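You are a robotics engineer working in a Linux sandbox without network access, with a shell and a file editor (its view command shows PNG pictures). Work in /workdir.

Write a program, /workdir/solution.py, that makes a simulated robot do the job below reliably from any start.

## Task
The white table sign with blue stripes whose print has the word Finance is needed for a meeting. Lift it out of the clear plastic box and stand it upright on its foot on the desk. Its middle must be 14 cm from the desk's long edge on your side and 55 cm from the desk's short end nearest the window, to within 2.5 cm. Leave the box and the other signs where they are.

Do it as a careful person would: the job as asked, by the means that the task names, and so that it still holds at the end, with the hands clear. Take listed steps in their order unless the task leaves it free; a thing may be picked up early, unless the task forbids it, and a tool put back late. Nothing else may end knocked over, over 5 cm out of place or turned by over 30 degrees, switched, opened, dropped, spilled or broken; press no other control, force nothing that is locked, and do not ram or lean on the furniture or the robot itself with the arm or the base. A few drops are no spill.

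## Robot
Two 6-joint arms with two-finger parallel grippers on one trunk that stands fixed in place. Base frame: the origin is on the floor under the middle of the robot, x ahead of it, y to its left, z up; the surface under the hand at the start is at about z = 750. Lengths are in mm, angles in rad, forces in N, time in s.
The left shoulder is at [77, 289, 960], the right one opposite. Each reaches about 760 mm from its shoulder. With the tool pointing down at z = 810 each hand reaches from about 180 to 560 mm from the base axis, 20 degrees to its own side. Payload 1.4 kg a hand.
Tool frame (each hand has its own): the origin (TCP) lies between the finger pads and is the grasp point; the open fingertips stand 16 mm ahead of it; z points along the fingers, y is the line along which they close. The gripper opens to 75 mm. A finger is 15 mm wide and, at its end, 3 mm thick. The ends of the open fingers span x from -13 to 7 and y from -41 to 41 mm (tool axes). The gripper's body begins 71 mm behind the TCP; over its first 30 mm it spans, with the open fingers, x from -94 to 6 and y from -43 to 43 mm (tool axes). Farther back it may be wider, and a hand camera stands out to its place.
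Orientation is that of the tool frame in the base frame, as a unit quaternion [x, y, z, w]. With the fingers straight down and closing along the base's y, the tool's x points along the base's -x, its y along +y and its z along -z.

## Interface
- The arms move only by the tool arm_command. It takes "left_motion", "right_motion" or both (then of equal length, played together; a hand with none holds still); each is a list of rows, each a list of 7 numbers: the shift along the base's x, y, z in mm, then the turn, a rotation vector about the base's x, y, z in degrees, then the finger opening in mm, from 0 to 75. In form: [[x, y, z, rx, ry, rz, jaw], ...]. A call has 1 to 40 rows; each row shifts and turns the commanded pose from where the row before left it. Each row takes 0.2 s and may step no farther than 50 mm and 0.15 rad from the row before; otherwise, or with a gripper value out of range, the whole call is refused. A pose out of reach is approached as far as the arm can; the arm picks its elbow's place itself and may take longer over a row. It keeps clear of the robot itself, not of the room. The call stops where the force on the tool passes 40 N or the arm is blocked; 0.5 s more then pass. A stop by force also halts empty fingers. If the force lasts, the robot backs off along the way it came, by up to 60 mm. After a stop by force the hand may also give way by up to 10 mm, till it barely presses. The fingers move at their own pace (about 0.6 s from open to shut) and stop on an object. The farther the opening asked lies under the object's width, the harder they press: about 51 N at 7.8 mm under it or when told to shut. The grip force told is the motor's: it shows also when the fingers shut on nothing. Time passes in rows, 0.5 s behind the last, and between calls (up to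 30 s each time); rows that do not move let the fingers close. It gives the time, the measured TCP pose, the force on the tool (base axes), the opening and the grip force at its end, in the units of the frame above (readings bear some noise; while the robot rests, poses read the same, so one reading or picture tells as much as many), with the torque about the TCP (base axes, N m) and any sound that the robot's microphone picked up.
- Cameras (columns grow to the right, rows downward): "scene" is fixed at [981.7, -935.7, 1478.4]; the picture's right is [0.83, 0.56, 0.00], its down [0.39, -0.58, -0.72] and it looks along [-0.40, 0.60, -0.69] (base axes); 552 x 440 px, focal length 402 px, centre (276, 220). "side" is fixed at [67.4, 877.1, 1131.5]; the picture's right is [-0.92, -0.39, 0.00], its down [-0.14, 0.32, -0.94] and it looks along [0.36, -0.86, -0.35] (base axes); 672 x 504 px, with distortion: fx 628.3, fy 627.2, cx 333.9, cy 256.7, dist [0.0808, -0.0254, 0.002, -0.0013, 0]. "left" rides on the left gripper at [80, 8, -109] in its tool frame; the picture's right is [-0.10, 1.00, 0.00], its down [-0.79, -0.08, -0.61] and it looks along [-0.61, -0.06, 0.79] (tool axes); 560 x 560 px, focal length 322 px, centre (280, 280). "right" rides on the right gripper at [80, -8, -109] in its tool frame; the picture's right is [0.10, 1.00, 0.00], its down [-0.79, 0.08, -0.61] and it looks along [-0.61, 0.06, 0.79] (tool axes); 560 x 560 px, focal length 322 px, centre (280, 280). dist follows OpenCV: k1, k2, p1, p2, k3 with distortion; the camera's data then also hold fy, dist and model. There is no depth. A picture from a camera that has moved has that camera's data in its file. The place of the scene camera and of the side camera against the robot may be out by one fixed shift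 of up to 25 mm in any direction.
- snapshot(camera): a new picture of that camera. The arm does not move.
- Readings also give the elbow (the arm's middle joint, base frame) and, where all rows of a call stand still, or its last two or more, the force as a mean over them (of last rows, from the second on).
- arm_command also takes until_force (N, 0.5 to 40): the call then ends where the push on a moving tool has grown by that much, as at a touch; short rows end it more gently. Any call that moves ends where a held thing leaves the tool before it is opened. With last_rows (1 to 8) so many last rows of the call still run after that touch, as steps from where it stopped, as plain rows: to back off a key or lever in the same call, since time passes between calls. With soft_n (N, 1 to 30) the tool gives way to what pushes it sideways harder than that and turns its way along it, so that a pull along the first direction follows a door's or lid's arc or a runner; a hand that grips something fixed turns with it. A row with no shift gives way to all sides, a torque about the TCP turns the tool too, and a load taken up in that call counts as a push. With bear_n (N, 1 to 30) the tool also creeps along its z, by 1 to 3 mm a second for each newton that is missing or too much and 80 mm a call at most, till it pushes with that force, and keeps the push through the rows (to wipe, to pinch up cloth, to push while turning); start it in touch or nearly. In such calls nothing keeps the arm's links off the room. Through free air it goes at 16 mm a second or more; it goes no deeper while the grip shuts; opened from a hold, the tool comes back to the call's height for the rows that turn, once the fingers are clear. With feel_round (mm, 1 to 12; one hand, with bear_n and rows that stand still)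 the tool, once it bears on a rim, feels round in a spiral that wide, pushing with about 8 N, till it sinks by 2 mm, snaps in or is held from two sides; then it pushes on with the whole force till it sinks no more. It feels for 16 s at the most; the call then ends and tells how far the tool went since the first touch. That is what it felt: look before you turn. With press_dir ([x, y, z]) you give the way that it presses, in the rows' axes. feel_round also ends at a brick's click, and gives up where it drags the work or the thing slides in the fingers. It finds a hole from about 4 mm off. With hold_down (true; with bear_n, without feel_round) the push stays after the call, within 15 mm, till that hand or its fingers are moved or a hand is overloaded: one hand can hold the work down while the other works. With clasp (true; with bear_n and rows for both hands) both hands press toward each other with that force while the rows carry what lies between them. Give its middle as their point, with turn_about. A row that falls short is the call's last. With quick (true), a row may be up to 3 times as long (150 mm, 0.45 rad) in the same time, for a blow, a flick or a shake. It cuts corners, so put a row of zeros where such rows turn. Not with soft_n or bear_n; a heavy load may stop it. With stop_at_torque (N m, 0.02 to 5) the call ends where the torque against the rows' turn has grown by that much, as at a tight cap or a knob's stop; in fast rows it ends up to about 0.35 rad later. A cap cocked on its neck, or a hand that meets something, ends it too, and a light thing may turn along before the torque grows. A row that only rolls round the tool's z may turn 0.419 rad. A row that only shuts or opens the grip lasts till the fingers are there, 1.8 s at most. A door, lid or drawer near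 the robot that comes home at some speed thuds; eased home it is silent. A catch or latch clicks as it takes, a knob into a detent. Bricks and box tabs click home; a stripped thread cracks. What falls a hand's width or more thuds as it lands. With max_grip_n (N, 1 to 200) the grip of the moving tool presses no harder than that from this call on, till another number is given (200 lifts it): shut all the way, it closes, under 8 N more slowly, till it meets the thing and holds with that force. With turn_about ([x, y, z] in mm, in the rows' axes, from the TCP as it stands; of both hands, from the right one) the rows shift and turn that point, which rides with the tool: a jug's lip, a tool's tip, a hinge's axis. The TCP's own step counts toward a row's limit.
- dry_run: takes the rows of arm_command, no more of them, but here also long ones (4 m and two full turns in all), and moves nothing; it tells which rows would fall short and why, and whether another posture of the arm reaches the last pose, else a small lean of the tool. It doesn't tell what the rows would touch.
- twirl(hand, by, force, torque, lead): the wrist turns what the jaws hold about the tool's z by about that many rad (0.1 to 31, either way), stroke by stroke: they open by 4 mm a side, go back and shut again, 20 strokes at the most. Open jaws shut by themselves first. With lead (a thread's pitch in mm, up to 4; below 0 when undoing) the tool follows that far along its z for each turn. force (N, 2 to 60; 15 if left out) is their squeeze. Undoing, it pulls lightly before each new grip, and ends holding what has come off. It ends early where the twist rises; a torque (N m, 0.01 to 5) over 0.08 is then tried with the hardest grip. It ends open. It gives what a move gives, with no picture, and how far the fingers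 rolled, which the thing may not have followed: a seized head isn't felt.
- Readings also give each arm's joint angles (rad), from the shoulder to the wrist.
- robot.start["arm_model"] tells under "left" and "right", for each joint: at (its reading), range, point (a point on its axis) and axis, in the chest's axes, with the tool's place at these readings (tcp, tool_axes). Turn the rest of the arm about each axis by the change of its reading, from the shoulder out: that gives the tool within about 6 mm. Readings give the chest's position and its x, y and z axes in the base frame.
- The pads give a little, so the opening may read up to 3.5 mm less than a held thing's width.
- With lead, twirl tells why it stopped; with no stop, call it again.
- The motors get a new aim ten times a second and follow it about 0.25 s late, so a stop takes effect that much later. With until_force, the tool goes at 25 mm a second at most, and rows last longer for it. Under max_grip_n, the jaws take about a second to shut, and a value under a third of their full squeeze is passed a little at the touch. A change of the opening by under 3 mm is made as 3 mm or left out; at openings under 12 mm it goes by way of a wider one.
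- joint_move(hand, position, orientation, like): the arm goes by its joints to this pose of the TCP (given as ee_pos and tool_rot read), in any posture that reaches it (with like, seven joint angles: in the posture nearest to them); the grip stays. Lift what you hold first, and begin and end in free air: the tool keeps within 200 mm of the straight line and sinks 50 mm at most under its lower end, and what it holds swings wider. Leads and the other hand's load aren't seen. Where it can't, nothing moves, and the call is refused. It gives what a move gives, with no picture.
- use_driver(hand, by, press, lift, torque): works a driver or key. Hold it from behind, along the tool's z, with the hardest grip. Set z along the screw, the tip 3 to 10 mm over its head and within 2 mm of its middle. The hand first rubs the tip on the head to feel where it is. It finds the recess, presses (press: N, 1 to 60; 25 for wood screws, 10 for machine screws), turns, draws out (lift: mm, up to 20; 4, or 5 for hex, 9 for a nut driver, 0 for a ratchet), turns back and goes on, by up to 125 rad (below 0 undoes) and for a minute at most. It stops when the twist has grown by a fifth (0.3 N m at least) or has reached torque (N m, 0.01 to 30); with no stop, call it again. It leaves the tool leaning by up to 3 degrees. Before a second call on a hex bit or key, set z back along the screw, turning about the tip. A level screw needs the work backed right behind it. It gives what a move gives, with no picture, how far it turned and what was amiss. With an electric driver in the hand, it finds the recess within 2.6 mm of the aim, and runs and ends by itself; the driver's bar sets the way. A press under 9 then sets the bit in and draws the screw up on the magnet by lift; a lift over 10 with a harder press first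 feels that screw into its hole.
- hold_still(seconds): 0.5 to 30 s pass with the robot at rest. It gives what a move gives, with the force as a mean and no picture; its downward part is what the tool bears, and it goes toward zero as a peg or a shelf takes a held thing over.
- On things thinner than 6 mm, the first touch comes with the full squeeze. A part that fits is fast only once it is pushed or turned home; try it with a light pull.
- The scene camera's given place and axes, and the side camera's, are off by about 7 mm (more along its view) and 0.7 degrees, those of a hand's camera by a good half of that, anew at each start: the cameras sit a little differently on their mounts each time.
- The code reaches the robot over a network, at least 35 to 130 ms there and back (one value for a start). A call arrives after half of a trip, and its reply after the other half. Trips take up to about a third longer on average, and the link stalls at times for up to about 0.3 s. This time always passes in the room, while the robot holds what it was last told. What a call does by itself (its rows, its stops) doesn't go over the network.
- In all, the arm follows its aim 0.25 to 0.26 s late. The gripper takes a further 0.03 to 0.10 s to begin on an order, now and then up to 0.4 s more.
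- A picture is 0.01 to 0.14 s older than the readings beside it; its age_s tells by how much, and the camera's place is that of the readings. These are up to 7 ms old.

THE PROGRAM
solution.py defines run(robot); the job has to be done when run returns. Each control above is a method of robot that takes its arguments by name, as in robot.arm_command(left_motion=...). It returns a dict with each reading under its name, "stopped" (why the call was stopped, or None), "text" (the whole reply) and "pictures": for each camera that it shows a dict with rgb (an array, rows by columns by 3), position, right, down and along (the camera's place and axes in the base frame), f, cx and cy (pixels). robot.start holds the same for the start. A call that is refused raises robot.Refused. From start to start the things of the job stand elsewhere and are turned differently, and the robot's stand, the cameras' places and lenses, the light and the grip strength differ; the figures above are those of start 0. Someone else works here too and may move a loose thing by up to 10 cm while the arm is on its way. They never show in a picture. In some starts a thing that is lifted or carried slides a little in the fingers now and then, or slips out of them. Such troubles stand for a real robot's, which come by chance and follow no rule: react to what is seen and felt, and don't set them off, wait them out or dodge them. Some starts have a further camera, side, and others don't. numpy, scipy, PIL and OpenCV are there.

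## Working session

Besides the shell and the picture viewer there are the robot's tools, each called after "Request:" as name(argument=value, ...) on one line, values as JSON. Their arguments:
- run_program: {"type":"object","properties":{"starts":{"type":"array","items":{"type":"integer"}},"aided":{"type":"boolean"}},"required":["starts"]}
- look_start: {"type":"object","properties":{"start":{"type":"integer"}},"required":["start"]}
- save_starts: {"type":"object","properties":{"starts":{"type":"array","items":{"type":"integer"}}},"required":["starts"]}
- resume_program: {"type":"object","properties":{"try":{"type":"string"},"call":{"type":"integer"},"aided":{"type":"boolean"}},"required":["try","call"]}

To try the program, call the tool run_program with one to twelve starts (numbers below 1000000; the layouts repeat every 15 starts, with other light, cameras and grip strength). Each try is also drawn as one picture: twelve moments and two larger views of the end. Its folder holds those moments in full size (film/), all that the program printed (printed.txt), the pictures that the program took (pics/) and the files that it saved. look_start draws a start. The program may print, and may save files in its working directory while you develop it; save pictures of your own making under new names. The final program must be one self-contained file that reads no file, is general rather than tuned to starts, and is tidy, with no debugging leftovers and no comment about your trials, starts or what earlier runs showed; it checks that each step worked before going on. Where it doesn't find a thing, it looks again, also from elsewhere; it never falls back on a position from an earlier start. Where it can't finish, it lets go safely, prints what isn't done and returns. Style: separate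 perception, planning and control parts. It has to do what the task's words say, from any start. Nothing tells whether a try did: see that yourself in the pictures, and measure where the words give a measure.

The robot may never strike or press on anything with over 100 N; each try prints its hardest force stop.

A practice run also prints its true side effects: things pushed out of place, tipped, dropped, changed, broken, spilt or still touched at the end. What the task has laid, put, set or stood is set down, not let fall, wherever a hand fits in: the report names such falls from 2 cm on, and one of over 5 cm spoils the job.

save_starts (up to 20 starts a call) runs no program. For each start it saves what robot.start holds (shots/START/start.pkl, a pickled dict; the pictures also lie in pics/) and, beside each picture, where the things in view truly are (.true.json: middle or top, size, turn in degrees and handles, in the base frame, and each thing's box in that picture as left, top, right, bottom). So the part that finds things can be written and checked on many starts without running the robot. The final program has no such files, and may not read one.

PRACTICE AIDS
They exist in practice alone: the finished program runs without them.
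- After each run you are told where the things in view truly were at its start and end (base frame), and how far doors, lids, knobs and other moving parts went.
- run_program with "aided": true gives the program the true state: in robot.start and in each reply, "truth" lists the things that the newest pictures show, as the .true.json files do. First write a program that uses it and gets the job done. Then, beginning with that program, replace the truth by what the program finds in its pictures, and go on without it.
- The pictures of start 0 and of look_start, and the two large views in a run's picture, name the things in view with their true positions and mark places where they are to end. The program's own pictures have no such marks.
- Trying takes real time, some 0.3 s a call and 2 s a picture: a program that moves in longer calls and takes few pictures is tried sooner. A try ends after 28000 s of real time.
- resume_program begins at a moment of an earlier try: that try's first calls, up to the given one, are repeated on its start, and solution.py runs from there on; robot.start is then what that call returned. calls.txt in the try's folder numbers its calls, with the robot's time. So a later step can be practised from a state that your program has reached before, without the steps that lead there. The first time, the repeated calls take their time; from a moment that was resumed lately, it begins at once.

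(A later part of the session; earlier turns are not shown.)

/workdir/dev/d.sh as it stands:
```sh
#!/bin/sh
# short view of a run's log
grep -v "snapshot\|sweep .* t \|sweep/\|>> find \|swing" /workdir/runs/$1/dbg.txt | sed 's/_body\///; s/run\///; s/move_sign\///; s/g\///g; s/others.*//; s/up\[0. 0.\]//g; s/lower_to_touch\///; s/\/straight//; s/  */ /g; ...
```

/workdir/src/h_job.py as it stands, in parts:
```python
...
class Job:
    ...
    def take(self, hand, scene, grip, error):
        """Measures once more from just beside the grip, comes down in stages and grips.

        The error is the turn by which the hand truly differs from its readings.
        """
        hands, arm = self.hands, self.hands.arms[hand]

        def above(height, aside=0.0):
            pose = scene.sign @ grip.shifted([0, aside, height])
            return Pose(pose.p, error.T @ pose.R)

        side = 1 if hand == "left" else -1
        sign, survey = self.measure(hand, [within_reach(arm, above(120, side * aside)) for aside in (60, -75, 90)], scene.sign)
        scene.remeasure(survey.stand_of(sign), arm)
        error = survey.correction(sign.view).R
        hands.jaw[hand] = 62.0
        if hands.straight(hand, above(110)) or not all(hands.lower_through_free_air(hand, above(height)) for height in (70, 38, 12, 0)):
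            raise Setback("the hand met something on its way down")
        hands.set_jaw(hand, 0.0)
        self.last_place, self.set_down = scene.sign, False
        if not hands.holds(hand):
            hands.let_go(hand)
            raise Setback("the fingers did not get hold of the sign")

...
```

Request:
run_program(starts=[33,101,202,303,404,505,606,707,808,909,1010,1111], aided=true)

```text
start 33: the program ran to its end; ended at 87 s after 61 calls; force stops 0; side effects: none; picture: runs/014_start33/film.png
truly, at the start (base frame, mm): table sign middle [520.0, 326.0, 808.0], turned 0.0 degrees; right desk top [490.0, -80.0, 750.0], turned -90.0 degrees; left latch of the clear box middle [517.0, 536.0, 860.0], turned to 158.0 degrees (shut 0.0, open 158.0); right latch of the clear box middle [521.0, 120.0, 860.0], turned to 158.0 degrees (shut 0.0, open 158.0); table sign middle [396.0, -315.0, 804.0], turned 174.0 degrees; clear storage box middle [519.0, 328.0, 822.0], turned -89.0 degrees; table sign middle [600.0, 700.0, 804.0], turned -76.0 degrees
truly, at the end (base frame, mm): table sign middle [341.0, -149.0, 804.0], turned -37.0 degrees; right desk top [490.0, -80.0, 750.0], turned -90.0 degrees; right latch of the clear box middle [521.0, 120.0, 860.0], turned to 158.0 degrees (shut 0.0, open 158.0); clear storage box middle [519.0, 328.0, 822.0], turned -89.0 degrees; table sign middle [396.0, -315.0, 804.0], turned 174.0 degrees; left latch of the clear box middle [517.0, 536.0, 860.0], turned to 158.0 degrees (shut 0.0, open 158.0)
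truly, parts that move: left latch of the clear box turns from 0 (shut) to 158 (open) degrees: 158 at the start, 158 to 158 on the way, 158 at the end; right latch of the clear box turns from 0 (shut) to 158 (open) degrees: 158 at the start, 158 to 158 on the way, 158 at the end
Done: the sign stands 3 mm from its place.

start 101: the program ran to its end; ended at 88 s after 59 calls; force stops 0; side effects: none; picture: runs/014_start101/film.png
truly, at the start (base frame, mm): table sign middle [520.0, 93.0, 808.0], turned 0.0 degrees; right desk top [490.0, -130.0, 750.0], turned -90.0 degrees; left latch of the clear box middle [517.0, 303.0, 860.0], turned to 158.0 degrees (shut 0.0, open 158.0); right latch of the clear box middle [521.0, -113.0, 860.0], turned to 158.0 degrees (shut 0.0, open 158.0); table sign middle [600.0, 650.0, 804.0], turned -76.0 degrees; clear storage box middle [519.0, 95.0, 822.0], turned -89.0 degrees; table sign middle [396.0, -548.0, 804.0], turned 174.0 degrees
truly, at the end (base frame, mm): table sign middle [338.0, -205.0, 804.0], turned -36.0 degrees; right desk top [490.0, -130.0, 750.0], turned -90.0 degrees; left latch of the clear box middle [517.0, 303.0, 860.0], turned to 158.0 degrees (shut 0.0, open 158.0); clear storage box middle [519.0, 95.0, 822.0], turned -89.0 degrees; table sign middle [396.0, -548.0, 804.0], turned 174.0 degrees; right latch of the clear box middle [521.0, -113.0, 860.0], turned to 158.0 degrees (shut 0.0, open 158.0)
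truly, parts that move: left latch of the clear box turns from 0 (shut) to 158 (open) degrees: 158 at the start, 158 to 158 on the way, 158 at the end; right latch of the clear box turns from 0 (shut) to 158 (open) degrees: 158 at the start, 158 to 158 on the way, 158 at the end; right cable flap turns from 0 (shut) to 100 (open) degrees: -0 at the start, -0 to -0 on the way, -0 at the end
Done: the sign stands 2 mm from its place.

start 202: the program ran to its end; ended at 133 s after 89 calls; force stops 0; side effects: none; picture: runs/014_start202/film.png
truly, at the start (base frame, mm): table sign middle [522.0, 219.0, 808.0], turned 0.0 degrees; right desk top [540.0, -80.0, 750.0], turned -90.0 degrees; left latch of the clear box middle [519.0, 429.0, 860.0], turned to 158.0 degrees (shut 0.0, open 158.0); right latch of the clear box middle [523.0, 13.0, 860.0], turned to 158.0 degrees (shut 0.0, open 158.0); table sign middle [398.0, -421.0, 804.0], turned 174.0 degrees; clear storage box middle [521.0, 221.0, 822.0], turned -89.0 degrees; table sign middle [650.0, 700.0, 804.0], turned -76.0 degrees; table sign middle [713.0, -230.0, 804.0], turned -67.0 degrees
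truly, at the end (base frame, mm): table sign middle [392.0, -152.0, 804.0], turned -45.0 degrees; right desk top [540.0, -80.0, 750.0], turned -90.0 degrees; clear storage box middle [521.0, 221.0, 822.0], turned -89.0 degrees; left latch of the clear box middle [519.0, 429.0, 860.0], turned to 158.0 degrees (shut 0.0, open 158.0); table sign middle [398.0, -421.0, 804.0], turned 174.0 degrees; right latch of the clear box middle [523.0, 13.0, 860.0], turned to 158.0 degrees (shut 0.0, open 158.0)
truly, parts that move: left latch of the clear box turns from 0 (shut) to 158 (open) degrees: 158 at the start, 158 to 158 on the way, 158 at the end; right latch of the clear box turns from 0 (shut) to 158 (open) degrees: 158 at the start, 158 to 158 on the way, 158 at the end; right cable flap turns from 0 (shut) to 100 (open) degrees: -0 at the start, -0 to -0 on the way, -0 at the end
Setback: the sign slipped out of the fingers.
Done: the sign stands 1 mm from its place.

start 303: the program ran to its end; ended at 89 s after 60 calls; force stops 0; side effects: none; picture: runs/014_start303/film.png
truly, at the start (base frame, mm): table sign middle [520.0, 326.0, 808.0], turned 0.0 degrees; right desk top [490.0, -80.0, 750.0], turned -90.0 degrees; left latch of the clear box middle [517.0, 536.0, 860.0], turned to 158.0 degrees (shut 0.0, open 158.0); right latch of the clear box middle [521.0, 120.0, 860.0], turned to 158.0 degrees (shut 0.0, open 158.0); clear storage box middle [519.0, 328.0, 822.0], turned -89.0 degrees; table sign middle [396.0, -315.0, 804.0], turned 174.0 degrees; table sign middle [600.0, 700.0, 804.0], turned -76.0 degrees
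truly, at the end (base frame, mm): table sign middle [340.0, -152.0, 804.0], turned -26.0 degrees; right desk top [490.0, -80.0, 750.0], turned -90.0 degrees; right latch of the clear box middle [521.0, 120.0, 860.0], turned to 158.0 degrees (shut 0.0, open 158.0); clear storage box middle [519.0, 328.0, 822.0], turned -89.0 degrees; table sign middle [396.0, -315.0, 804.0], turned 174.0 degrees; left latch of the clear box middle [517.0, 536.0, 860.0], turned to 158.0 degrees (shut 0.0, open 158.0)
truly, parts that move: left latch of the clear box turns from 0 (shut) to 158 (open) degrees: 158 at the start, 158 to 158 on the way, 158 at the end; right latch of the clear box turns from 0 (shut) to 158 (open) degrees: 158 at the start, 158 to 158 on the way, 158 at the end
Done: the sign stands 2 mm from its place.

start 404: the program ran to its end; ended at 86 s after 59 calls; force stops 0; side effects: none; picture: runs/014_start404/film.png
truly, at the start (base frame, mm): table sign middle [620.0, 215.0, 808.0], turned 0.0 degrees; right desk top [590.0, -180.0, 750.0], turned -90.0 degrees; right latch of the clear box middle [621.0, 9.0, 860.0], turned to 158.0 degrees (shut 0.0, open 158.0); left latch of the clear box middle [617.0, 425.0, 860.0], turned to 158.0 degrees (shut 0.0, open 158.0); table sign middle [496.0, -426.0, 804.0], turned 174.0 degrees
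truly, at the end (base frame, mm): table sign middle [430.0, -251.0, 804.0], turned -48.0 degrees; right desk top [590.0, -180.0, 750.0], turned -90.0 degrees; clear storage box middle [618.0, 217.0, 822.0], turned -89.0 degrees; left latch of the clear box middle [616.0, 425.0, 860.0], turned to 158.0 degrees (shut 0.0, open 158.0); right latch of the clear box middle [620.0, 9.0, 860.0], turned to 158.0 degrees (shut 0.0, open 158.0); table sign middle [496.0, -426.0, 804.0], turned 174.0 degrees
truly, parts that move: right latch of the clear box turns from 0 (shut) to 158 (open) degrees: 158 at the start, 158 to 158 on the way, 158 at the end; left latch of the clear box turns from 0 (shut) to 158 (open) degrees: 158 at the start, 158 to 158 on the way, 158 at the end
Done: the sign stands 3 mm from its place.

start 505: the program ran to its end; ended at 210 s after 145 calls; force stops 0; side effects: sign tipped; storage box was pushed out of place; picture: runs/014_start505/film.png
truly, at the start (base frame, mm): table sign middle [520.0, 71.0, 808.0], turned 0.0 degrees; right desk top [490.0, -180.0, 750.0], turned -90.0 degrees; right latch of the clear box middle [521.0, -135.0, 860.0], turned to 158.0 degrees (shut 0.0, open 158.0); left latch of the clear box middle [517.0, 281.0, 860.0], turned to 158.0 degrees (shut 0.0, open 158.0); table sign middle [600.0, 600.0, 804.0], turned -76.0 degrees; clear storage box middle [519.0, 73.0, 822.0], turned -89.0 degrees; table sign middle [396.0, -570.0, 804.0], turned 174.0 degrees; table sign middle [711.0, -379.0, 804.0], turned -67.0 degrees
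truly, at the end (base frame, mm): table sign middle [389.0, -170.0, 904.0], turned -25.0 degrees; right desk top [490.0, -180.0, 750.0], turned -90.0 degrees; left latch of the clear box middle [498.0, 189.0, 860.0], turned to 158.0 degrees (shut 0.0, open 158.0); table sign middle [396.0, -570.0, 804.0], turned 174.0 degrees; clear storage box middle [465.0, -16.0, 822.0], turned -99.0 degrees; right latch of the clear box middle [432.0, -222.0, 860.0], turned to 158.0 degrees (shut 0.0, open 158.0)
truly, parts that move: right latch of the clear box turns from 0 (shut) to 158 (open) degrees: 158 at the start, 158 to 158 on the way, 158 at the end; left latch of the clear box turns from 0 (shut) to 158 (open) degrees: 158 at the start, 158 to 158 on the way, 158 at the end; right cable flap turns from 0 (shut) to 100 (open) degrees: -0 at the start, -0 to -0 on the way, -0 at the end
Setback: the sign slipped out of the fingers.
Setback: the sign was not found.
Setback: the sign was not found.
Setback: the sign was not found.
Setback: the sign was not found.
Not done: the sign was not found.

start 606: the program ran to its end; ended at 93 s after 60 calls; force stops 0; side effects: none; picture: runs/014_start606/film.png
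truly, at the start (base frame, mm): table sign middle [520.0, 212.0, 808.0], turned 0.0 degrees; right desk top [490.0, -180.0, 750.0], turned -90.0 degrees; left latch of the clear box middle [517.0, 422.0, 860.0], turned to 158.0 degrees (shut 0.0, open 158.0); table sign middle [600.0, 600.0, 804.0], turned -76.0 degrees; right latch of the clear box middle [521.0, 6.0, 860.0], turned to 158.0 degrees (shut 0.0, open 158.0); table sign middle [396.0, -429.0, 804.0], turned 174.0 degrees; clear storage box middle [519.0, 214.0, 822.0], turned -89.0 degrees
truly, at the end (base frame, mm): table sign middle [339.0, -255.0, 804.0], turned -43.0 degrees; right desk top [490.0, -180.0, 750.0], turned -90.0 degrees; clear storage box middle [518.0, 214.0, 822.0], turned -89.0 degrees; left latch of the clear box middle [516.0, 422.0, 860.0], turned to 158.0 degrees (shut 0.0, open 158.0); table sign middle [396.0, -429.0, 804.0], turned 174.0 degrees; right latch of the clear box middle [520.0, 6.0, 860.0], turned to 158.0 degrees (shut 0.0, open 158.0)
truly, parts that move: left latch of the clear box turns from 0 (shut) to 158 (open) degrees: 158 at the start, 158 to 158 on the way, 158 at the end; right latch of the clear box turns from 0 (shut) to 158 (open) degrees: 158 at the start, 158 to 158 on the way, 158 at the end
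Done: the sign stands 2 mm from its place.

start 707: the program ran to its end; ended at 91 s after 61 calls; force stops 0; side effects: none; picture: runs/014_start707/film.png
truly, at the start (base frame, mm): table sign middle [473.0, 219.0, 808.0], turned 0.0 degrees; right desk top [540.0, -80.0, 750.0], turned -90.0 degrees; right latch of the clear box middle [474.0, 13.0, 860.0], turned to 158.0 degrees (shut 0.0, open 158.0); left latch of the clear box middle [470.0, 429.0, 860.0], turned to 158.0 degrees (shut 0.0, open 158.0); table sign middle [349.0, -421.0, 804.0], turned 174.0 degrees; clear storage box middle [472.0, 221.0, 822.0], turned -89.0 degrees; table sign middle [664.0, -230.0, 804.0], turned -67.0 degrees
truly, at the end (base frame, mm): table sign middle [393.0, -147.0, 804.0], turned -37.0 degrees; right desk top [540.0, -80.0, 750.0], turned -90.0 degrees; clear storage box middle [472.0, 221.0, 822.0], turned -89.0 degrees; left latch of the clear box middle [470.0, 429.0, 860.0], turned to 158.0 degrees (shut 0.0, open 158.0); table sign middle [349.0, -421.0, 804.0], turned 174.0 degrees; right latch of the clear box middle [474.0, 13.0, 860.0], turned to 158.0 degrees (shut 0.0, open 158.0)
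truly, parts that move: right latch of the clear box turns from 0 (shut) to 158 (open) degrees: 158 at the start, 158 to 158 on the way, 158 at the end; left latch of the clear box turns from 0 (shut) to 158 (open) degrees: 158 at the start, 158 to 158 on the way, 158 at the end
Done: the sign stands 4 mm from its place.

start 808: the program ran to its end; ended at 90 s after 60 calls; force stops 0; side effects: none; picture: runs/014_start808/film.png
truly, at the start (base frame, mm): table sign middle [570.0, 195.0, 808.0], turned 0.0 degrees; right desk top [540.0, -180.0, 750.0], turned -90.0 degrees; left latch of the clear box middle [567.0, 405.0, 860.0], turned to 158.0 degrees (shut 0.0, open 158.0); right latch of the clear box middle [571.0, -11.0, 860.0], turned to 158.0 degrees (shut 0.0, open 158.0); table sign middle [650.0, 600.0, 804.0], turned -76.0 degrees; table sign middle [446.0, -446.0, 804.0], turned 174.0 degrees; clear storage box middle [569.0, 197.0, 822.0], turned -89.0 degrees
truly, at the end (base frame, mm): table sign middle [392.0, -257.0, 804.0], turned -48.0 degrees; right desk top [540.0, -180.0, 750.0], turned -90.0 degrees; clear storage box middle [569.0, 197.0, 822.0], turned -89.0 degrees; left latch of the clear box middle [567.0, 405.0, 860.0], turned to 158.0 degrees (shut 0.0, open 158.0); table sign middle [446.0, -446.0, 804.0], turned 174.0 degrees; right latch of the clear box middle [571.0, -11.0, 860.0], turned to 158.0 degrees (shut 0.0, open 158.0)
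truly, parts that move: left latch of the clear box turns from 0 (shut) to 158 (open) degrees: 158 at the start, 158 to 158 on the way, 158 at the end; right latch of the clear box turns from 0 (shut) to 158 (open) degrees: 158 at the start, 158 to 158 on the way, 158 at the end
Done: the sign stands 3 mm from its place.

start 909: the program ran to its end; ended at 92 s after 60 calls; force stops 0; side effects: none; picture: runs/014_start909/film.png
truly, at the start (base frame, mm): table sign middle [520.0, 338.0, 808.0], turned 0.0 degrees; right desk top [490.0, -80.0, 750.0], turned -90.0 degrees; table sign middle [396.0, -303.0, 804.0], turned 174.0 degrees; left latch of the clear box middle [517.0, 548.0, 860.0], turned to 158.0 degrees (shut 0.0, open 158.0); right latch of the clear box middle [521.0, 132.0, 860.0], turned to 158.0 degrees (shut 0.0, open 158.0); clear storage box middle [519.0, 340.0, 822.0], turned -89.0 degrees
truly, at the end (base frame, mm): table sign middle [340.0, -152.0, 804.0], turned -22.0 degrees; right desk top [490.0, -80.0, 750.0], turned -90.0 degrees; right latch of the clear box middle [521.0, 132.0, 860.0], turned to 158.0 degrees (shut 0.0, open 158.0); clear storage box middle [519.0, 340.0, 822.0], turned -89.0 degrees; table sign middle [396.0, -303.0, 804.0], turned 174.0 degrees; left latch of the clear box middle [517.0, 548.0, 860.0], turned to 158.0 degrees (shut 0.0, open 158.0)
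truly, parts that move: left latch of the clear box turns from 0 (shut) to 158 (open) degrees: 158 at the start, 158 to 158 on the way, 158 at the end; right latch of the clear box turns from 0 (shut) to 158 (open) degrees: 158 at the start, 158 to 158 on the way, 158 at the end
Done: the sign stands 2 mm from its place.

start 1010: the program ran to its end; ended at 96 s after 62 calls; force stops 0; side effects: none; picture: runs/014_start1010/film.png
truly, at the start (base frame, mm): table sign middle [570.0, 130.0, 808.0], turned 0.0 degrees; right desk top [540.0, -130.0, 750.0], turned -90.0 degrees; clear storage box middle [569.0, 132.0, 822.0], turned -89.0 degrees; right latch of the clear box middle [571.0, -76.0, 860.0], turned to 158.0 degrees (shut 0.0, open 158.0); left latch of the clear box middle [567.0, 340.0, 860.0], turned to 158.0 degrees (shut 0.0, open 158.0); table sign middle [446.0, -511.0, 804.0], turned 174.0 degrees
truly, at the end (base frame, mm): table sign middle [384.0, -198.0, 804.0], turned -38.0 degrees; right desk top [540.0, -130.0, 750.0], turned -90.0 degrees; left latch of the clear box middle [567.0, 340.0, 860.0], turned to 158.0 degrees (shut 0.0, open 158.0); clear storage box middle [569.0, 132.0, 822.0], turned -89.0 degrees; table sign middle [446.0, -511.0, 804.0], turned 174.0 degrees; right latch of the clear box middle [571.0, -76.0, 860.0], turned to 158.0 degrees (shut 0.0, open 158.0)
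truly, parts that move: right latch of the clear box turns from 0 (shut) to 158 (open) degrees: 158 at the start, 158 to 158 on the way, 158 at the end; left latch of the clear box turns from 0 (shut) to 158 (open) degrees: 158 at the start, 158 to 158 on the way, 158 at the end; right cable flap turns from 0 (shut) to 100 (open) degrees: -0 at the start, -0 to -0 on the way, -0 at the end
Done: the sign stands 6 mm from its place.

start 1111: the program ran to its end; ended at 90 s after 59 calls; force stops 0; side effects: none; picture: runs/014_start1111/film.png
truly, at the start (base frame, mm): table sign middle [520.0, 238.0, 808.0], turned 0.0 degrees; right desk top [490.0, -130.0, 750.0], turned -90.0 degrees; left latch of the clear box middle [517.0, 448.0, 860.0], turned to 158.0 degrees (shut 0.0, open 158.0); right latch of the clear box middle [521.0, 32.0, 860.0], turned to 158.0 degrees (shut 0.0, open 158.0); table sign middle [600.0, 650.0, 804.0], turned -76.0 degrees; table sign middle [396.0, -403.0, 804.0], turned 174.0 degrees; clear storage box middle [519.0, 240.0, 822.0], turned -89.0 degrees
truly, at the end (base frame, mm): table sign middle [345.0, -198.0, 804.0], turned -54.0 degrees; right desk top [490.0, -130.0, 750.0], turned -90.0 degrees; clear storage box middle [519.0, 240.0, 822.0], turned -89.0 degrees; left latch of the clear box middle [517.0, 448.0, 860.0], turned to 158.0 degrees (shut 0.0, open 158.0); right latch of the clear box middle [521.0, 32.0, 860.0], turned to 158.0 degrees (shut 0.0, open 158.0); table sign middle [396.0, -403.0, 804.0], turned 174.0 degrees
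truly, parts that move: left latch of the clear box turns from 0 (shut) to 158 (open) degrees: 158 at the start, 158 to 158 on the way, 158 at the end; right latch of the clear box turns from 0 (shut) to 158 (open) degrees: 158 at the start, 158 to 158 on the way, 158 at the end; right cable flap turns from 0 (shut) to 100 (open) degrees: -0 at the start, -0 to -0 on the way, -0 at the end
Done: the sign stands 9 mm from its place.
```

```bash
cd /workdir; python dev/sum.py 014
```

```text
014_start33  g60/58/10 dz-5 45t1f7 42t3f179 43t2f210 41t15f189 54t4f82 53t1f29 52t1f12 rel[1. 1.] | seen[2. 2.]
014_start101  g55/52/20 dz1 4t3f39 1t1f226 1t1f256 9t6f235 9t4f130 7t0f34 6t1f14 rel[-2. -5.] | seen[-1. -2.]
014_start202  g55/55/15 dz-2 4t3f39 0t1f225 1t2f259 0t9f221 144t0f0 rel[ 9. 16.] SETBACK: THE SIGN SLIPPED OUT OF THE FINGERS. | seen[ 9. 18.] g-0/58/0 dz-6 1t2f12 1t1f33 0t0f31 rel[ 2. -2.] | seen[ 1. -0.]
014_start303  g60/58/10 dz-6 4t3f42 0t1f225 1t1f257 -1t15f227 9t2f140 7t0f44 7t1f15 rel[4. 7.] | seen[ 2. -1.]
014_start404  g65/52/35 dz3 6t4f25 68t1f159 69t2f191 78t5f165 78t5f52 76t2f36 77t1f6 rel[-10.  -1.] | seen[-2.  2.]
014_start505  g65/52/25 dz-3 27t9f7 108t29f77 108t30f110 109t29f111 51t102f112 rel[49. 80.] SETBACK: THE SIGN SLIPPED OUT OF THE FINGERS. SETBACK: THE SIGN WAS NOT FOUND. SETBACK: THE SIGN WAS NOT FOUND. SETBACK: THE SIGN WAS NOT FOUND. SETBACK: THE SIGN WAS NOT FOUND. NOT DONE: THE SIGN WAS NOT FOUND.
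014_start606  g60/49/25 dz1 5t3f38 1t1f226 1t0f261 7t2f250 9t2f131 8t1f45 8t1f13 rel[ 0. -5.] | seen[1. 1.]
014_start707  g60/58/10 dz-6 5t3f41 3t3f217 12t9f229 14t5f216 26t15f89 14t2f29 12t1f19 rel[3. 3.] | seen[3. 3.]
014_start808  g65/49/30 dz-1 5t4f38 -0t1f229 1t0f260 5t1f253 6t1f140 7t1f40 6t0f15 rel[ 2. -7.] | seen[ 1. -3.]
014_start909  g60/58/10 dz-7 4t3f43 3t1f222 4t2f251 -7t15f230 4t3f141 4t0f31 2t1f16 rel[ 0. -3.] | seen[1. 1.]
014_start1010  g65/52/25 dz2 6t4f30 0t1f230 1t0f260 10t4f230 8t2f137 8t1f36 7t0f26 rel[-6.  2.] | seen[-1.  6.]
014_start1111  g55/55/15 dz-3 3t3f43 0t1f227 1t1f256 -0t13f217 9t3f129 6t0f45 6t1f16 rel[5. 2.] | seen[6. 7.]
```

```bash
cd /workdir; dev/d.sh 014_start505 200 | sed 's/lower_through_free_air//' | tail -n +10 | head -n 17; echo; dev/d.sh 014_start404 200 | grep -A7 "take/set_jaw"; echo;  dev/d.sh 014_start202 200 | grep -A6 "take/set_jaw" | head -n 7; ls runs/014_start505/film
```

```text
 19 take/measure/travel l t 26.0 n 8 d [14.5 6.8 -65. ] at [455.1 132.5 929.6] F [1.2, 1.0, 1.3] w 0.0 | S [520. 71. 808.] y0 t0 foot754
 >> measure [514.8 68. 750.6] h177 err [-0.2 -0.9 0. ] m0.94 r0.74
 21 take l t 27.9 n 5 d [-5.3 -61.2 -13.5] at [449.5 73.1 910.7] F [-4.2, 3.4, -1.7] w 61.8 | S [520. 71. 808.] y0 t0 foot754
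 22 take/<genexpr>/ l t 30.0 n 5 d [0.3 -1.8 -34.6] at [452.6 70.4 881.4] F [0.7, 0.2, 2.1] w 61.8 | S [520. 71. 808.] y0 t0 foot754
 23 take/<genexpr>/ l t 32.3 n 5 d [-2.8 0.9 -37.3] at [448.6 70.4 843.6] F [0.6, -0.1, 1.7] w 61.8 | S [520. 71. 808.] y0 t0 foot754
 24 take/<genexpr>/ l t 34.1 n 3 d [1.2 0.9 -25.5] at [450.9 69.4 818.7] F [0.1, 0.3, 1.3] w 61.8 | S [520. 71. 808.] y0 t0 foot754
 25 take/<genexpr>/ l t 35.4 n 3 d [-1.1 1.9 -12.6] at [449.3 71.9 806.3] F [0.9, 0.5, 2.2] w 61.8 | S [520. 71. 808.] y0 t0 foot754
 26 take/set_jaw l t 36.9 n 3 d [0. 0. 0.] at [449.1 71.6 805.1] F [-1.3, 0.5, 2.4] w 3.8 | S [520. 71. 808.] y0 t0 foot754
 27 carry l t 38.5 n 5 d [0. 0. 64.8] at [440.2 77.5 850.3] F [-1.5, 2.1, -3.7] w 3.8 | S [510. 77. 826.] y0 t9 foot757
 28 carry l t 41.5 n 12 d [8.9 -5.9 170.8] at [452.3 70. 1029.1] F [-4.4, 3.5, -4.8] w 3.2 | S [510. 68. 924.] y1 t29 foot827
 29 carry/travel l t 42.6 n 3 d [-7.5 4.1 32. ] at [445.5 75.7 1062.3] F [-5.1, 3.9, -4.5] w 3.2 | S [502. 72. 957.] y0 t30 foot860
 30 carry/travel l t 46.0 n 13 d [-195.5 -188. -0.8] at [266.3 -103.7 1064.6] F [3.7, -3.5, 4.0] w 3.5 | S [322. -129. 958.] y-29 t29 foot861
 31 carry l t 48.3 n 10 d [19.3 -85.8 -119.1] at [272.4 -187.5 952.3] F [4.0, -9.0, 2.8] w 0.0 stopped in row 8 (left hand): the held thing left the tool; the commanded pose is now the measured one | 
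 32 carry/check_hold/let_go/set_jaw l t 49.7 n 3 d [0. 0. 0.] at [272.2 -187.5 950.7] F [2.0, -2.6, 0.6] w 54.8 | S [389. -170. 904.] y-25 t102 foot862
 33 carry/check_hold/let_go l t 51.3 n 7 d [-30.4 28.5 90.9] at [249.2 -165.2 1020.5] F [-0.6, 2.3, -0.5] w 54.8 REACH | S [389. -170. 904.] y-25 t102 foot862
PRINT Setback: the sign slipped out of the fingers.
PRINT Setback: the sign was not found.

 25 take/set_jaw l t 36.4 n 3 d [0. 0. 0.] at [557.3 214.3 811.2] F [-1.0, 0.5, 5.5] w 3.7 | S [620. 218. 808.] y0 t0 foot754
 26 carry l t 38.0 n 5 d [0. 0. 64.8] at [546. 217.3 844.8] F [0.8, 0.3, -3.1] w 3.7 | S [608. 220. 836.] y0 t4 foot775
 27 carry l t 41.0 n 12 d [11.3 -3. 182.4] at [561.8 213.7 1036.5] F [-6.6, 1.5, -5.0] w 3.1 | S [617. 217. 965.] y0 t1 foot909
 28 carry/travel l t 42.1 n 3 d [-4.5 0.6 30.7] at [557.8 214.3 1070.6] F [-7.6, 1.7, -6.1] w 3.1 | S [612. 218. 998.] y0 t2 foot941
 29 carry/travel l t 46.6 n 19 d [-208. -347. -9.1] at [353.3 -129.3 1059. ] F [-1.6, 3.0, -2.6] w 3.1 | S [391. -160. 978.] y-47 t5 foot915
 30 carry l t 49.0 n 9 d [35.5 -61.6 -113.5] at [387.8 -190.1 946.7] F [1.0, -1.5, 0.3] w 3.1 | S [428. -219. 865.] y-47 t5 foot802
 >> look_at_held [435.2 -214. 808.8] h-46 up[2.7 -3.6]
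 33 carry l t 53.6 n 5 d [1.5 -26.8 -18. ] at [387. -216.4 922.6] F [-2.8, 5.6, -2.1] w 3.1 | S [430. -249. 843.] y-48 t2 foot786

 26 take/set_jaw l t 38.5 n 3 d [0. 0. 0.] at [471.9 214.1 806.1] F [0.7, -0.6, 4.2] w 3.7 | S [523. 217. 808.] y-1 t1 foot754
 27 carry l t 40.1 n 5 d [0. 0. 64.8] at [458.6 218. 849.8] F [-0.4, -0.4, -3.2] w 3.7 | S [510. 221. 848.] y-1 t3 foot789
 28 carry l t 43.1 n 12 d [13.3 -3.9 172.3] at [477.1 214.8 1029.3] F [-7.3, 1.6, -5.2] w 3.7 | S [528. 218. 1031.] y-1 t1 foot975
 29 carry/travel l t 44.2 n 3 d [-5.2 -0.7 32.8] at [475.4 213.9 1063.7] F [-9.4, 1.9, -8.6] w 3.7 | S [527. 218. 1065.] y-1 t2 foot1009
 30 carry/travel l t 48.4 n 17 d [-117.9 -329.5 -25.7] at [356.2 -111.6 1039.5] F [-0.4, 1.6, 0.0] w 3.7 | S [398. -131. 1041.] y-42 t9 foot971
 31 carry l t 50.7 n 7 d [-3.2 2.3 -97. ] at [354.9 -112.6 945.8] F [0.5, -1.2, 0.4] w 0.0 stopped in row 7 (left hand): the held thing left the tool; the commanded pose is now the measured one | S [3
 32 carry/check_hold/let_go/set_jaw l t 52.3 n 3 d [0. 0. 0.] at [355.1 -112.4 943.1] F [1.5, -3.1, 0.9] w 54.6 | S [399. -134. 804.] y-42 t0 foot750
00_0s.png
01_11s.png
02_28s.png
03_41s.png
04_64s.png
05_77s.png
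06_98s.png
07_117s.png
08_143s.png
09_164s.png
10_198s.png
11_210s.png
```

View /workdir/runs/014_start505/film.png

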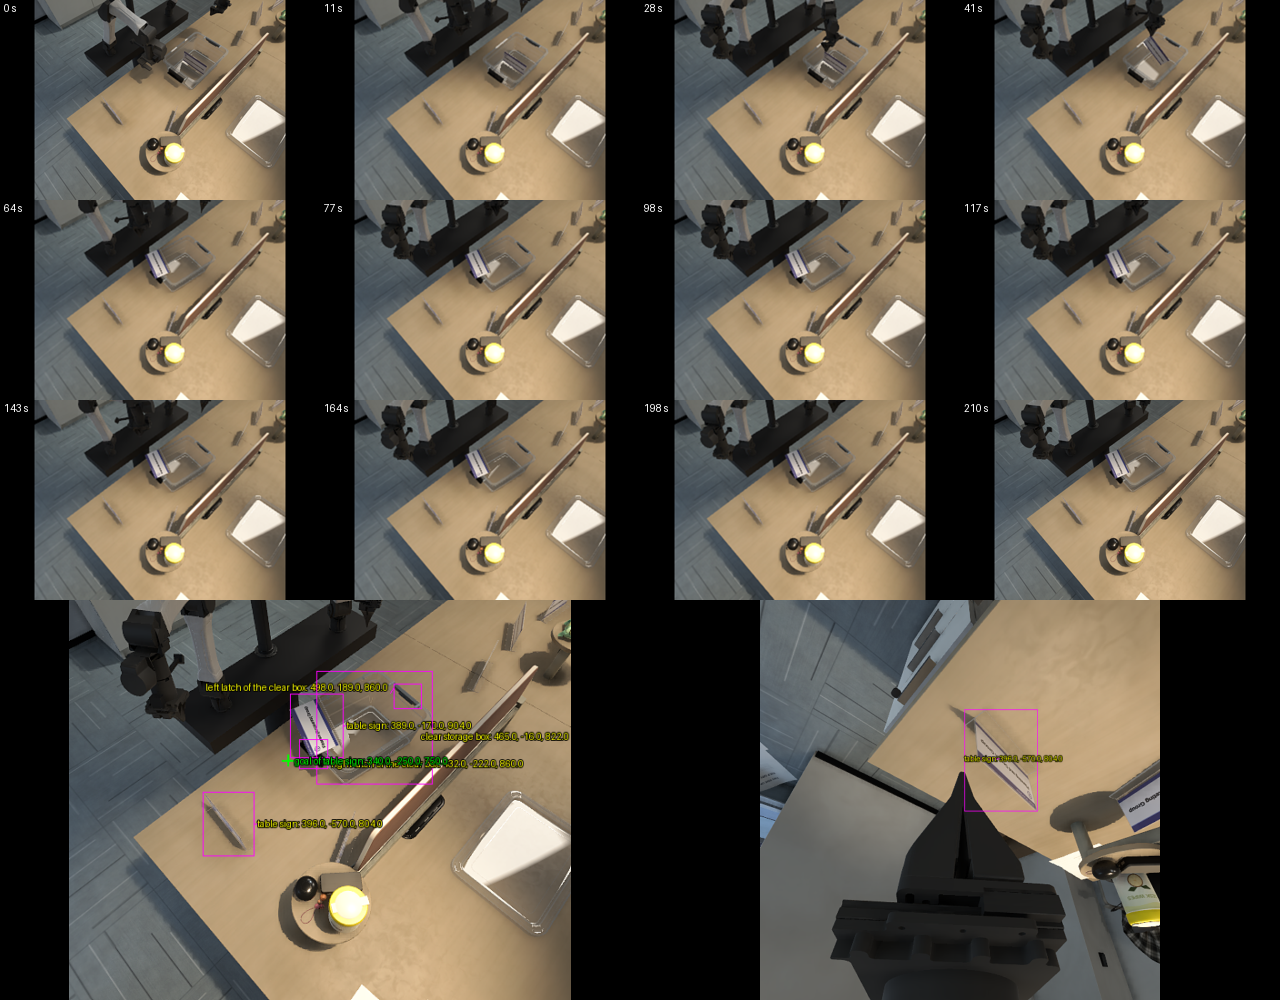

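```bash
cd /workdir; wc -l src/*.py; cat src/a_head.py src/e_arm.py src/f_plan.py
```

```text
   98 src/a_head.py
  368 src/b_signs.py
  192 src/c_desk.py
   32 src/d_box.py
   64 src/e_arm.py
  124 src/f_plan.py
  117 src/g_control.py
  230 src/h_job.py
 1225 total
"""Lift the Finance table sign out of the clear box and stand it at its place on the desk.

Lengths are in mm and in the robot's base frame unless said otherwise.
The file has four parts: perception, planning, control, and the job itself.
"""
from dataclasses import dataclass
from itertools import product

import cv2
import numpy as np
from scipy.ndimage import map_coordinates
from scipy.optimize import least_squares
from scipy.spatial.transform import Rotation

# The task.
FROM_EDGE, FROM_END, TOLERANCE = 140.0, 550.0, 25.0
DESK_Z = 750.0

# The sign: a printed card in an upright plate on a flat foot.
SIGN_LENGTH, FOOT_WIDTH = 200.0, 50.0
CARD_W, CARD_H = 197.0, 95.0
ABOVE_CARD_MIDDLE, BELOW_CARD_MIDDLE = 49.5, 58.0
SIGN_HEIGHT = ABOVE_CARD_MIDDLE + BELOW_CARD_MIDDLE

# The box, by the middle line of its rim.
BOX_WIDTH, BOX_LENGTH, BOX_HEIGHT, BOX_CORNER, RIM_WIDTH = 284.0, 380.0, 141.0, 35.0, 14.0

UP = np.array([0.0, 0.0, 1.0])


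def unit(v):
    return np.asarray(v, float) / np.linalg.norm(v)


def turn(rotvec):
    return Rotation.from_rotvec(rotvec).as_matrix()


def rotvec(matrix):
    return Rotation.from_matrix(matrix).as_rotvec()


def level(azimuth):
    """The horizontal unit vector at this angle (rad) from the base's x."""
    return np.array([np.cos(azimuth), np.sin(azimuth), 0.0])


def azimuth_of(v):
    return float(np.arctan2(v[1], v[0]))


def angle_between(a, b):
    return float(np.arccos(np.clip(unit(a) @ unit(b), -1, 1)))


def wrapped(angle):
    return (angle + np.pi) % (2 * np.pi) - np.pi


def righting(axis):
    """The least turn that makes this axis point up."""
    return np.cross(axis, UP) / np.sinc(angle_between(axis, UP) / np.pi)


def apart(a, b):
    """The distance between two points, seen from above."""
    return float(np.linalg.norm((a - b)[:2]))


@dataclass
class Pose:
    p: np.ndarray
    R: np.ndarray

    def __matmul__(self, other):
        return Pose(self.p + self.R @ other.p, self.R @ other.R)

    @property
    def heading(self):
        return azimuth_of(self.R[:, 0])

    def inverse(self):
        return Pose(-self.R.T @ self.p, self.R.T)

    def apply(self, points):
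        return np.asarray(points, float) @ self.R.T + self.p

    def shifted(self, shift):
        return Pose(self.p + shift, self.R)

    def turned(self, by, about=None):
        """Turned by a rotation vector about a point (its own origin if none is given)."""
        R = turn(by)
        return Pose(self.p if about is None else about + R @ (self.p - about), R @ self.R)

    def toward(self, other, share):
        return Pose(self.p + share * (other.p - self.p), turn(share * rotvec(other.R @ self.R.T)) @ self.R)



# ============================================================================================
# Planning
# ============================================================================================

def tool_axes(heading, tilt, roll=0.0):
    """Fingers down, then tilted toward the heading, then rolled about their own line."""
    return turn(heading * UP) @ turn([0, -tilt, 0]) @ np.diag([-1.0, 1, -1]) @ turn([0, 0, roll])


class Arm:
    """The kinematics of one arm, from the model that the robot gives."""

    LIMIT_MARGIN = 0.04

    def __init__(self, start, hand):
        model = start["arm_model"][hand]
        self.turning = np.flatnonzero(np.ptp(model["range"], axis=1) > 0)
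        chest = Pose(np.array(start["chest position"]), Rotation.from_matrix(np.transpose(start["chest axes"])).as_matrix())
        self.rest = np.array(model["at"])[self.turning]
        self.limits = np.array(model["range"])[self.turning].T
        self.points = chest.apply(np.array(model["point"])[self.turning])
        self.axes = np.array([unit(chest.R @ axis) for axis in np.array(model["axis"])[self.turning]])
        self.tool = chest @ Pose(np.array(model["tcp"]), Rotation.from_matrix(np.transpose(model["tool_axes"])).as_matrix())
        self.base = self.points[0] * [1, 1, 0]

    def _chain(self, joints):
        link, points, axes = Pose(np.zeros(3), np.eye(3)), [], []
        for point, axis, R in zip(self.points, self.axes, turn(self.axes * (joints - self.rest)[:, None])):
            points.append(link.apply(point))
            axes.append(link.R @ axis)
            link = link @ Pose(point - R @ point, R)
        return link @ self.tool, np.array(points), np.array(axes)

    def forward(self, joints):
        return self._chain(joints)[0]

    def nearest(self, target, seed=None, margin=0.0):
        """The joints that bring the tool nearest to the target, and by how much it falls short."""
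        joints = (self.rest if seed is None else seed).copy()
        low, high = self.limits[0] + margin, self.limits[1] - margin
        for _ in range(60):
            tool, points, axes = self._chain(joints)
            error = np.concatenate([target.p - tool.p, 200 * rotvec(target.R @ tool.R.T)])
            jacobian = np.vstack([np.cross(axes, tool.p - points).T, 200 * axes.T])
            step = np.linalg.solve(jacobian.T @ jacobian + 50 * np.eye(len(joints)), jacobian.T @ error)
            moved = np.clip(joints + step * min(1, 0.4 / (np.abs(step).max() + 1e-9)), low, high)
            if np.abs(moved - joints).max() < 2e-4:
                break
            joints = moved
        return joints, float(np.linalg.norm(error))

    def reaches(self, target, spare=0.0):
        """Whether the target is in reach, also when it lies that much farther out."""
        outward = unit((target.p - self.base) * [1, 1, 0])
        return self.nearest(target.shifted(spare * outward), margin=self.LIMIT_MARGIN)[1] < 1.5

    def station(self, azimuth, radius, z, tilt, swing=0.0):
        """A tool pose round the arm's base; swing turns the heading away from straight outward."""
        return Pose(self.base + radius * level(azimuth) + z * UP, tool_axes(azimuth + swing, tilt))

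    def azimuth(self, point):
        return azimuth_of(point - self.base)


def block(*spans):
    """Points that fill a block, about 10 mm apart."""
    return np.array(list(product(*(np.linspace(low, high, int(np.ceil((high - low) / 10)) + 1) for low, high in spans))))


def outside(*excesses):
    """The least distance of points from a solid, given how far they exceed it along its axes."""
    excess = np.column_stack(excesses)
    return float(np.min(np.linalg.norm(np.maximum(excess, 0), axis=1) + np.minimum(excess.max(axis=1), 0)))


# The hand in its tool frame: the gripper's body, its motor, the camera's stalk and the camera.
HAND_BODY = np.vstack([block((-94, 6), (-45, 45), (-101, -71)), block((-76, -12), (-32, 32), (-190, -101)),
                       block((-12, 85), (-15, 15), (-137, -123)), block((80, 106), (-22, 22), (-141, -113))])
HAND = np.vstack([HAND_BODY, block((-13, 7), (-36, 36), (-71, 16))])
SIGN_FOOT = block((-SIGN_LENGTH / 2, SIGN_LENGTH / 2), (-FOOT_WIDTH / 2, FOOT_WIDTH / 2), (0, 0))

SLIDE_ROOM = 45.0  # how far a held sign may sink in the fingers


@dataclass
class Scene:
    """What one look round has shown. Signs are given by their stands."""

    desk: Pose
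    goal: np.ndarray
    sign: Pose
    others: list
    box: Pose

    @property
    def sign_in_box(self):
        return rim_distance(self.box.inverse().apply(self.sign.p)) < 0

    @property
    def far_to_go(self):
        return self.sign_in_box or apart(self.sign.p, self.goal) > 120

    @property
    def carrying_height(self):
        return BOX_HEIGHT + SLIDE_ROOM + 30 if self.far_to_go else 30.0

    def remeasure(self, stand, arm):
        """Takes the sign's place as this arm measures it from near; what is close to it goes along."""
        shift = (stand.p - self.sign.p) * [1, 1, 0]
        if self.sign_in_box:
            self.box = self.box.shifted(shift)
        if not self.far_to_go:
            self.goal = self.goal + shift
        self.sign = pointing(stand, stand.p - arm.base)

    def clearance(self, points):
        """How far the points stay from the box and from the other signs."""
        local = self.box.inverse().apply(points)
        walls = outside(np.abs(rim_distance(local)) - RIM_WIDTH / 2, local[:, 2] - BOX_HEIGHT)
        return min([walls] + [sign_clearance(stand, points) for stand in self.others])


def sign_clearance(stand, points):
    x, y, z = stand.inverse().apply(points).T
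    return outside(np.abs(x) - SIGN_LENGTH / 2, np.abs(y) - FOOT_WIDTH / 2, z - SIGN_HEIGHT)


def pointing(stand, way):
    """A sign looks the same from both ends: this gives its stand with x leading that way."""
    return stand if stand.R[:, 0] @ (way * [1, 1, 0]) > 0 else Pose(stand.p, stand.R * [-1, -1, 1])


def close_views(arm, stand):
    """Tool poses from which the hand's camera sees the whole card from near, the easiest first."""
    stand = pointing(stand, stand.p - arm.base)
    poses = [stand @ Pose(np.array([-back, side * 55, 235]), tool_axes(-side * np.radians(36), np.radians(26)))
             for back in (75, 110) for side in sorted((1, -1), key=lambda side: side * wrapped(arm.azimuth(stand.p) - stand.heading - 0.2))]
    return [pose for pose in poses if arm.reaches(pose)]


def plan_grip(arm, scene):
    """The tool's pose in the sign's frame, or None: deep, clear of the rim and, if it can be, good for the goal too.

    The fingers close on the two faces and lean within the sign's plane, which lengthens the reach.
    """
    stand, grips = scene.sign, []
    for tilt, offset in product(range(0, 36, 5), range(0, 66, 5)):
        rated = []
        for depth in range(40, 61, 3):
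            grip = Pose(np.array([-offset, 0, SIGN_HEIGHT - depth]), tool_axes(0, np.radians(tilt)))
            points = (stand @ grip).apply(HAND)
            room = min(scene.clearance(points), sign_clearance(stand, points[:len(HAND_BODY)]))
            rated.append((depth + 2 * min(room, 11) - 0.15 * offset - 0.1 * tilt, room, grip))
        grips.append(max(rated, key=lambda entry: entry[0]))
    grips = [grip for _, room, grip in sorted(grips, key=lambda entry: -entry[0]) if room > 4]
    lifted = stand.shifted(scene.carrying_height * UP)
    at_goal = stand_at(scene.goal + 30 * UP, arm.azimuth(scene.goal))
    for places in (((at_goal, 25), (lifted, 0), (stand, 10)), ((at_goal, 0), (lifted, 0), (stand, 10)), ((lifted, 0), (stand, 10))):
        for grip in grips:
            if all(arm.reaches(place @ grip, spare) for place, spare in places):
                return grip
    return None


def plan_place(arm, scene, grip):
    """The stand nearest to the goal at which this grip can set the sign down with room to spare, or None."""
    points = np.vstack([grip.apply(HAND), SIGN_FOOT])
    for shift in sorted(block((-160, 160), (-160, 160), (0, 0)), key=np.linalg.norm):
        spot, rated = scene.goal + shift, []
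        easiest = scene.sign.heading + arm.azimuth(spot) - arm.azimuth(scene.sign.p)
        for swing in np.radians(np.arange(-40, 41, 5)):
            stand = stand_at(spot, easiest + swing)
            room = scene.clearance(stand.apply(points))
            if room > 22 and scene.desk.inverse().apply(stand.apply(SIGN_FOOT))[:, 0].min() > 25:
                rated.append((min(room, 65) - 30 * abs(swing), stand))
        for _, stand in sorted(rated, key=lambda entry: -entry[0]):
            if arm.reaches(stand @ grip, 10):
                return stand
    return None


def within_reach(arm, target):
    """The target, drawn toward the arm's base as far as it has to be."""
    inward = unit((arm.base - target.p) * [1, 1, 0])
    poses = (target.shifted(distance * inward) for distance in range(0, 120, 5))
    return next((pose for pose in poses if arm.reaches(pose)), target)
```

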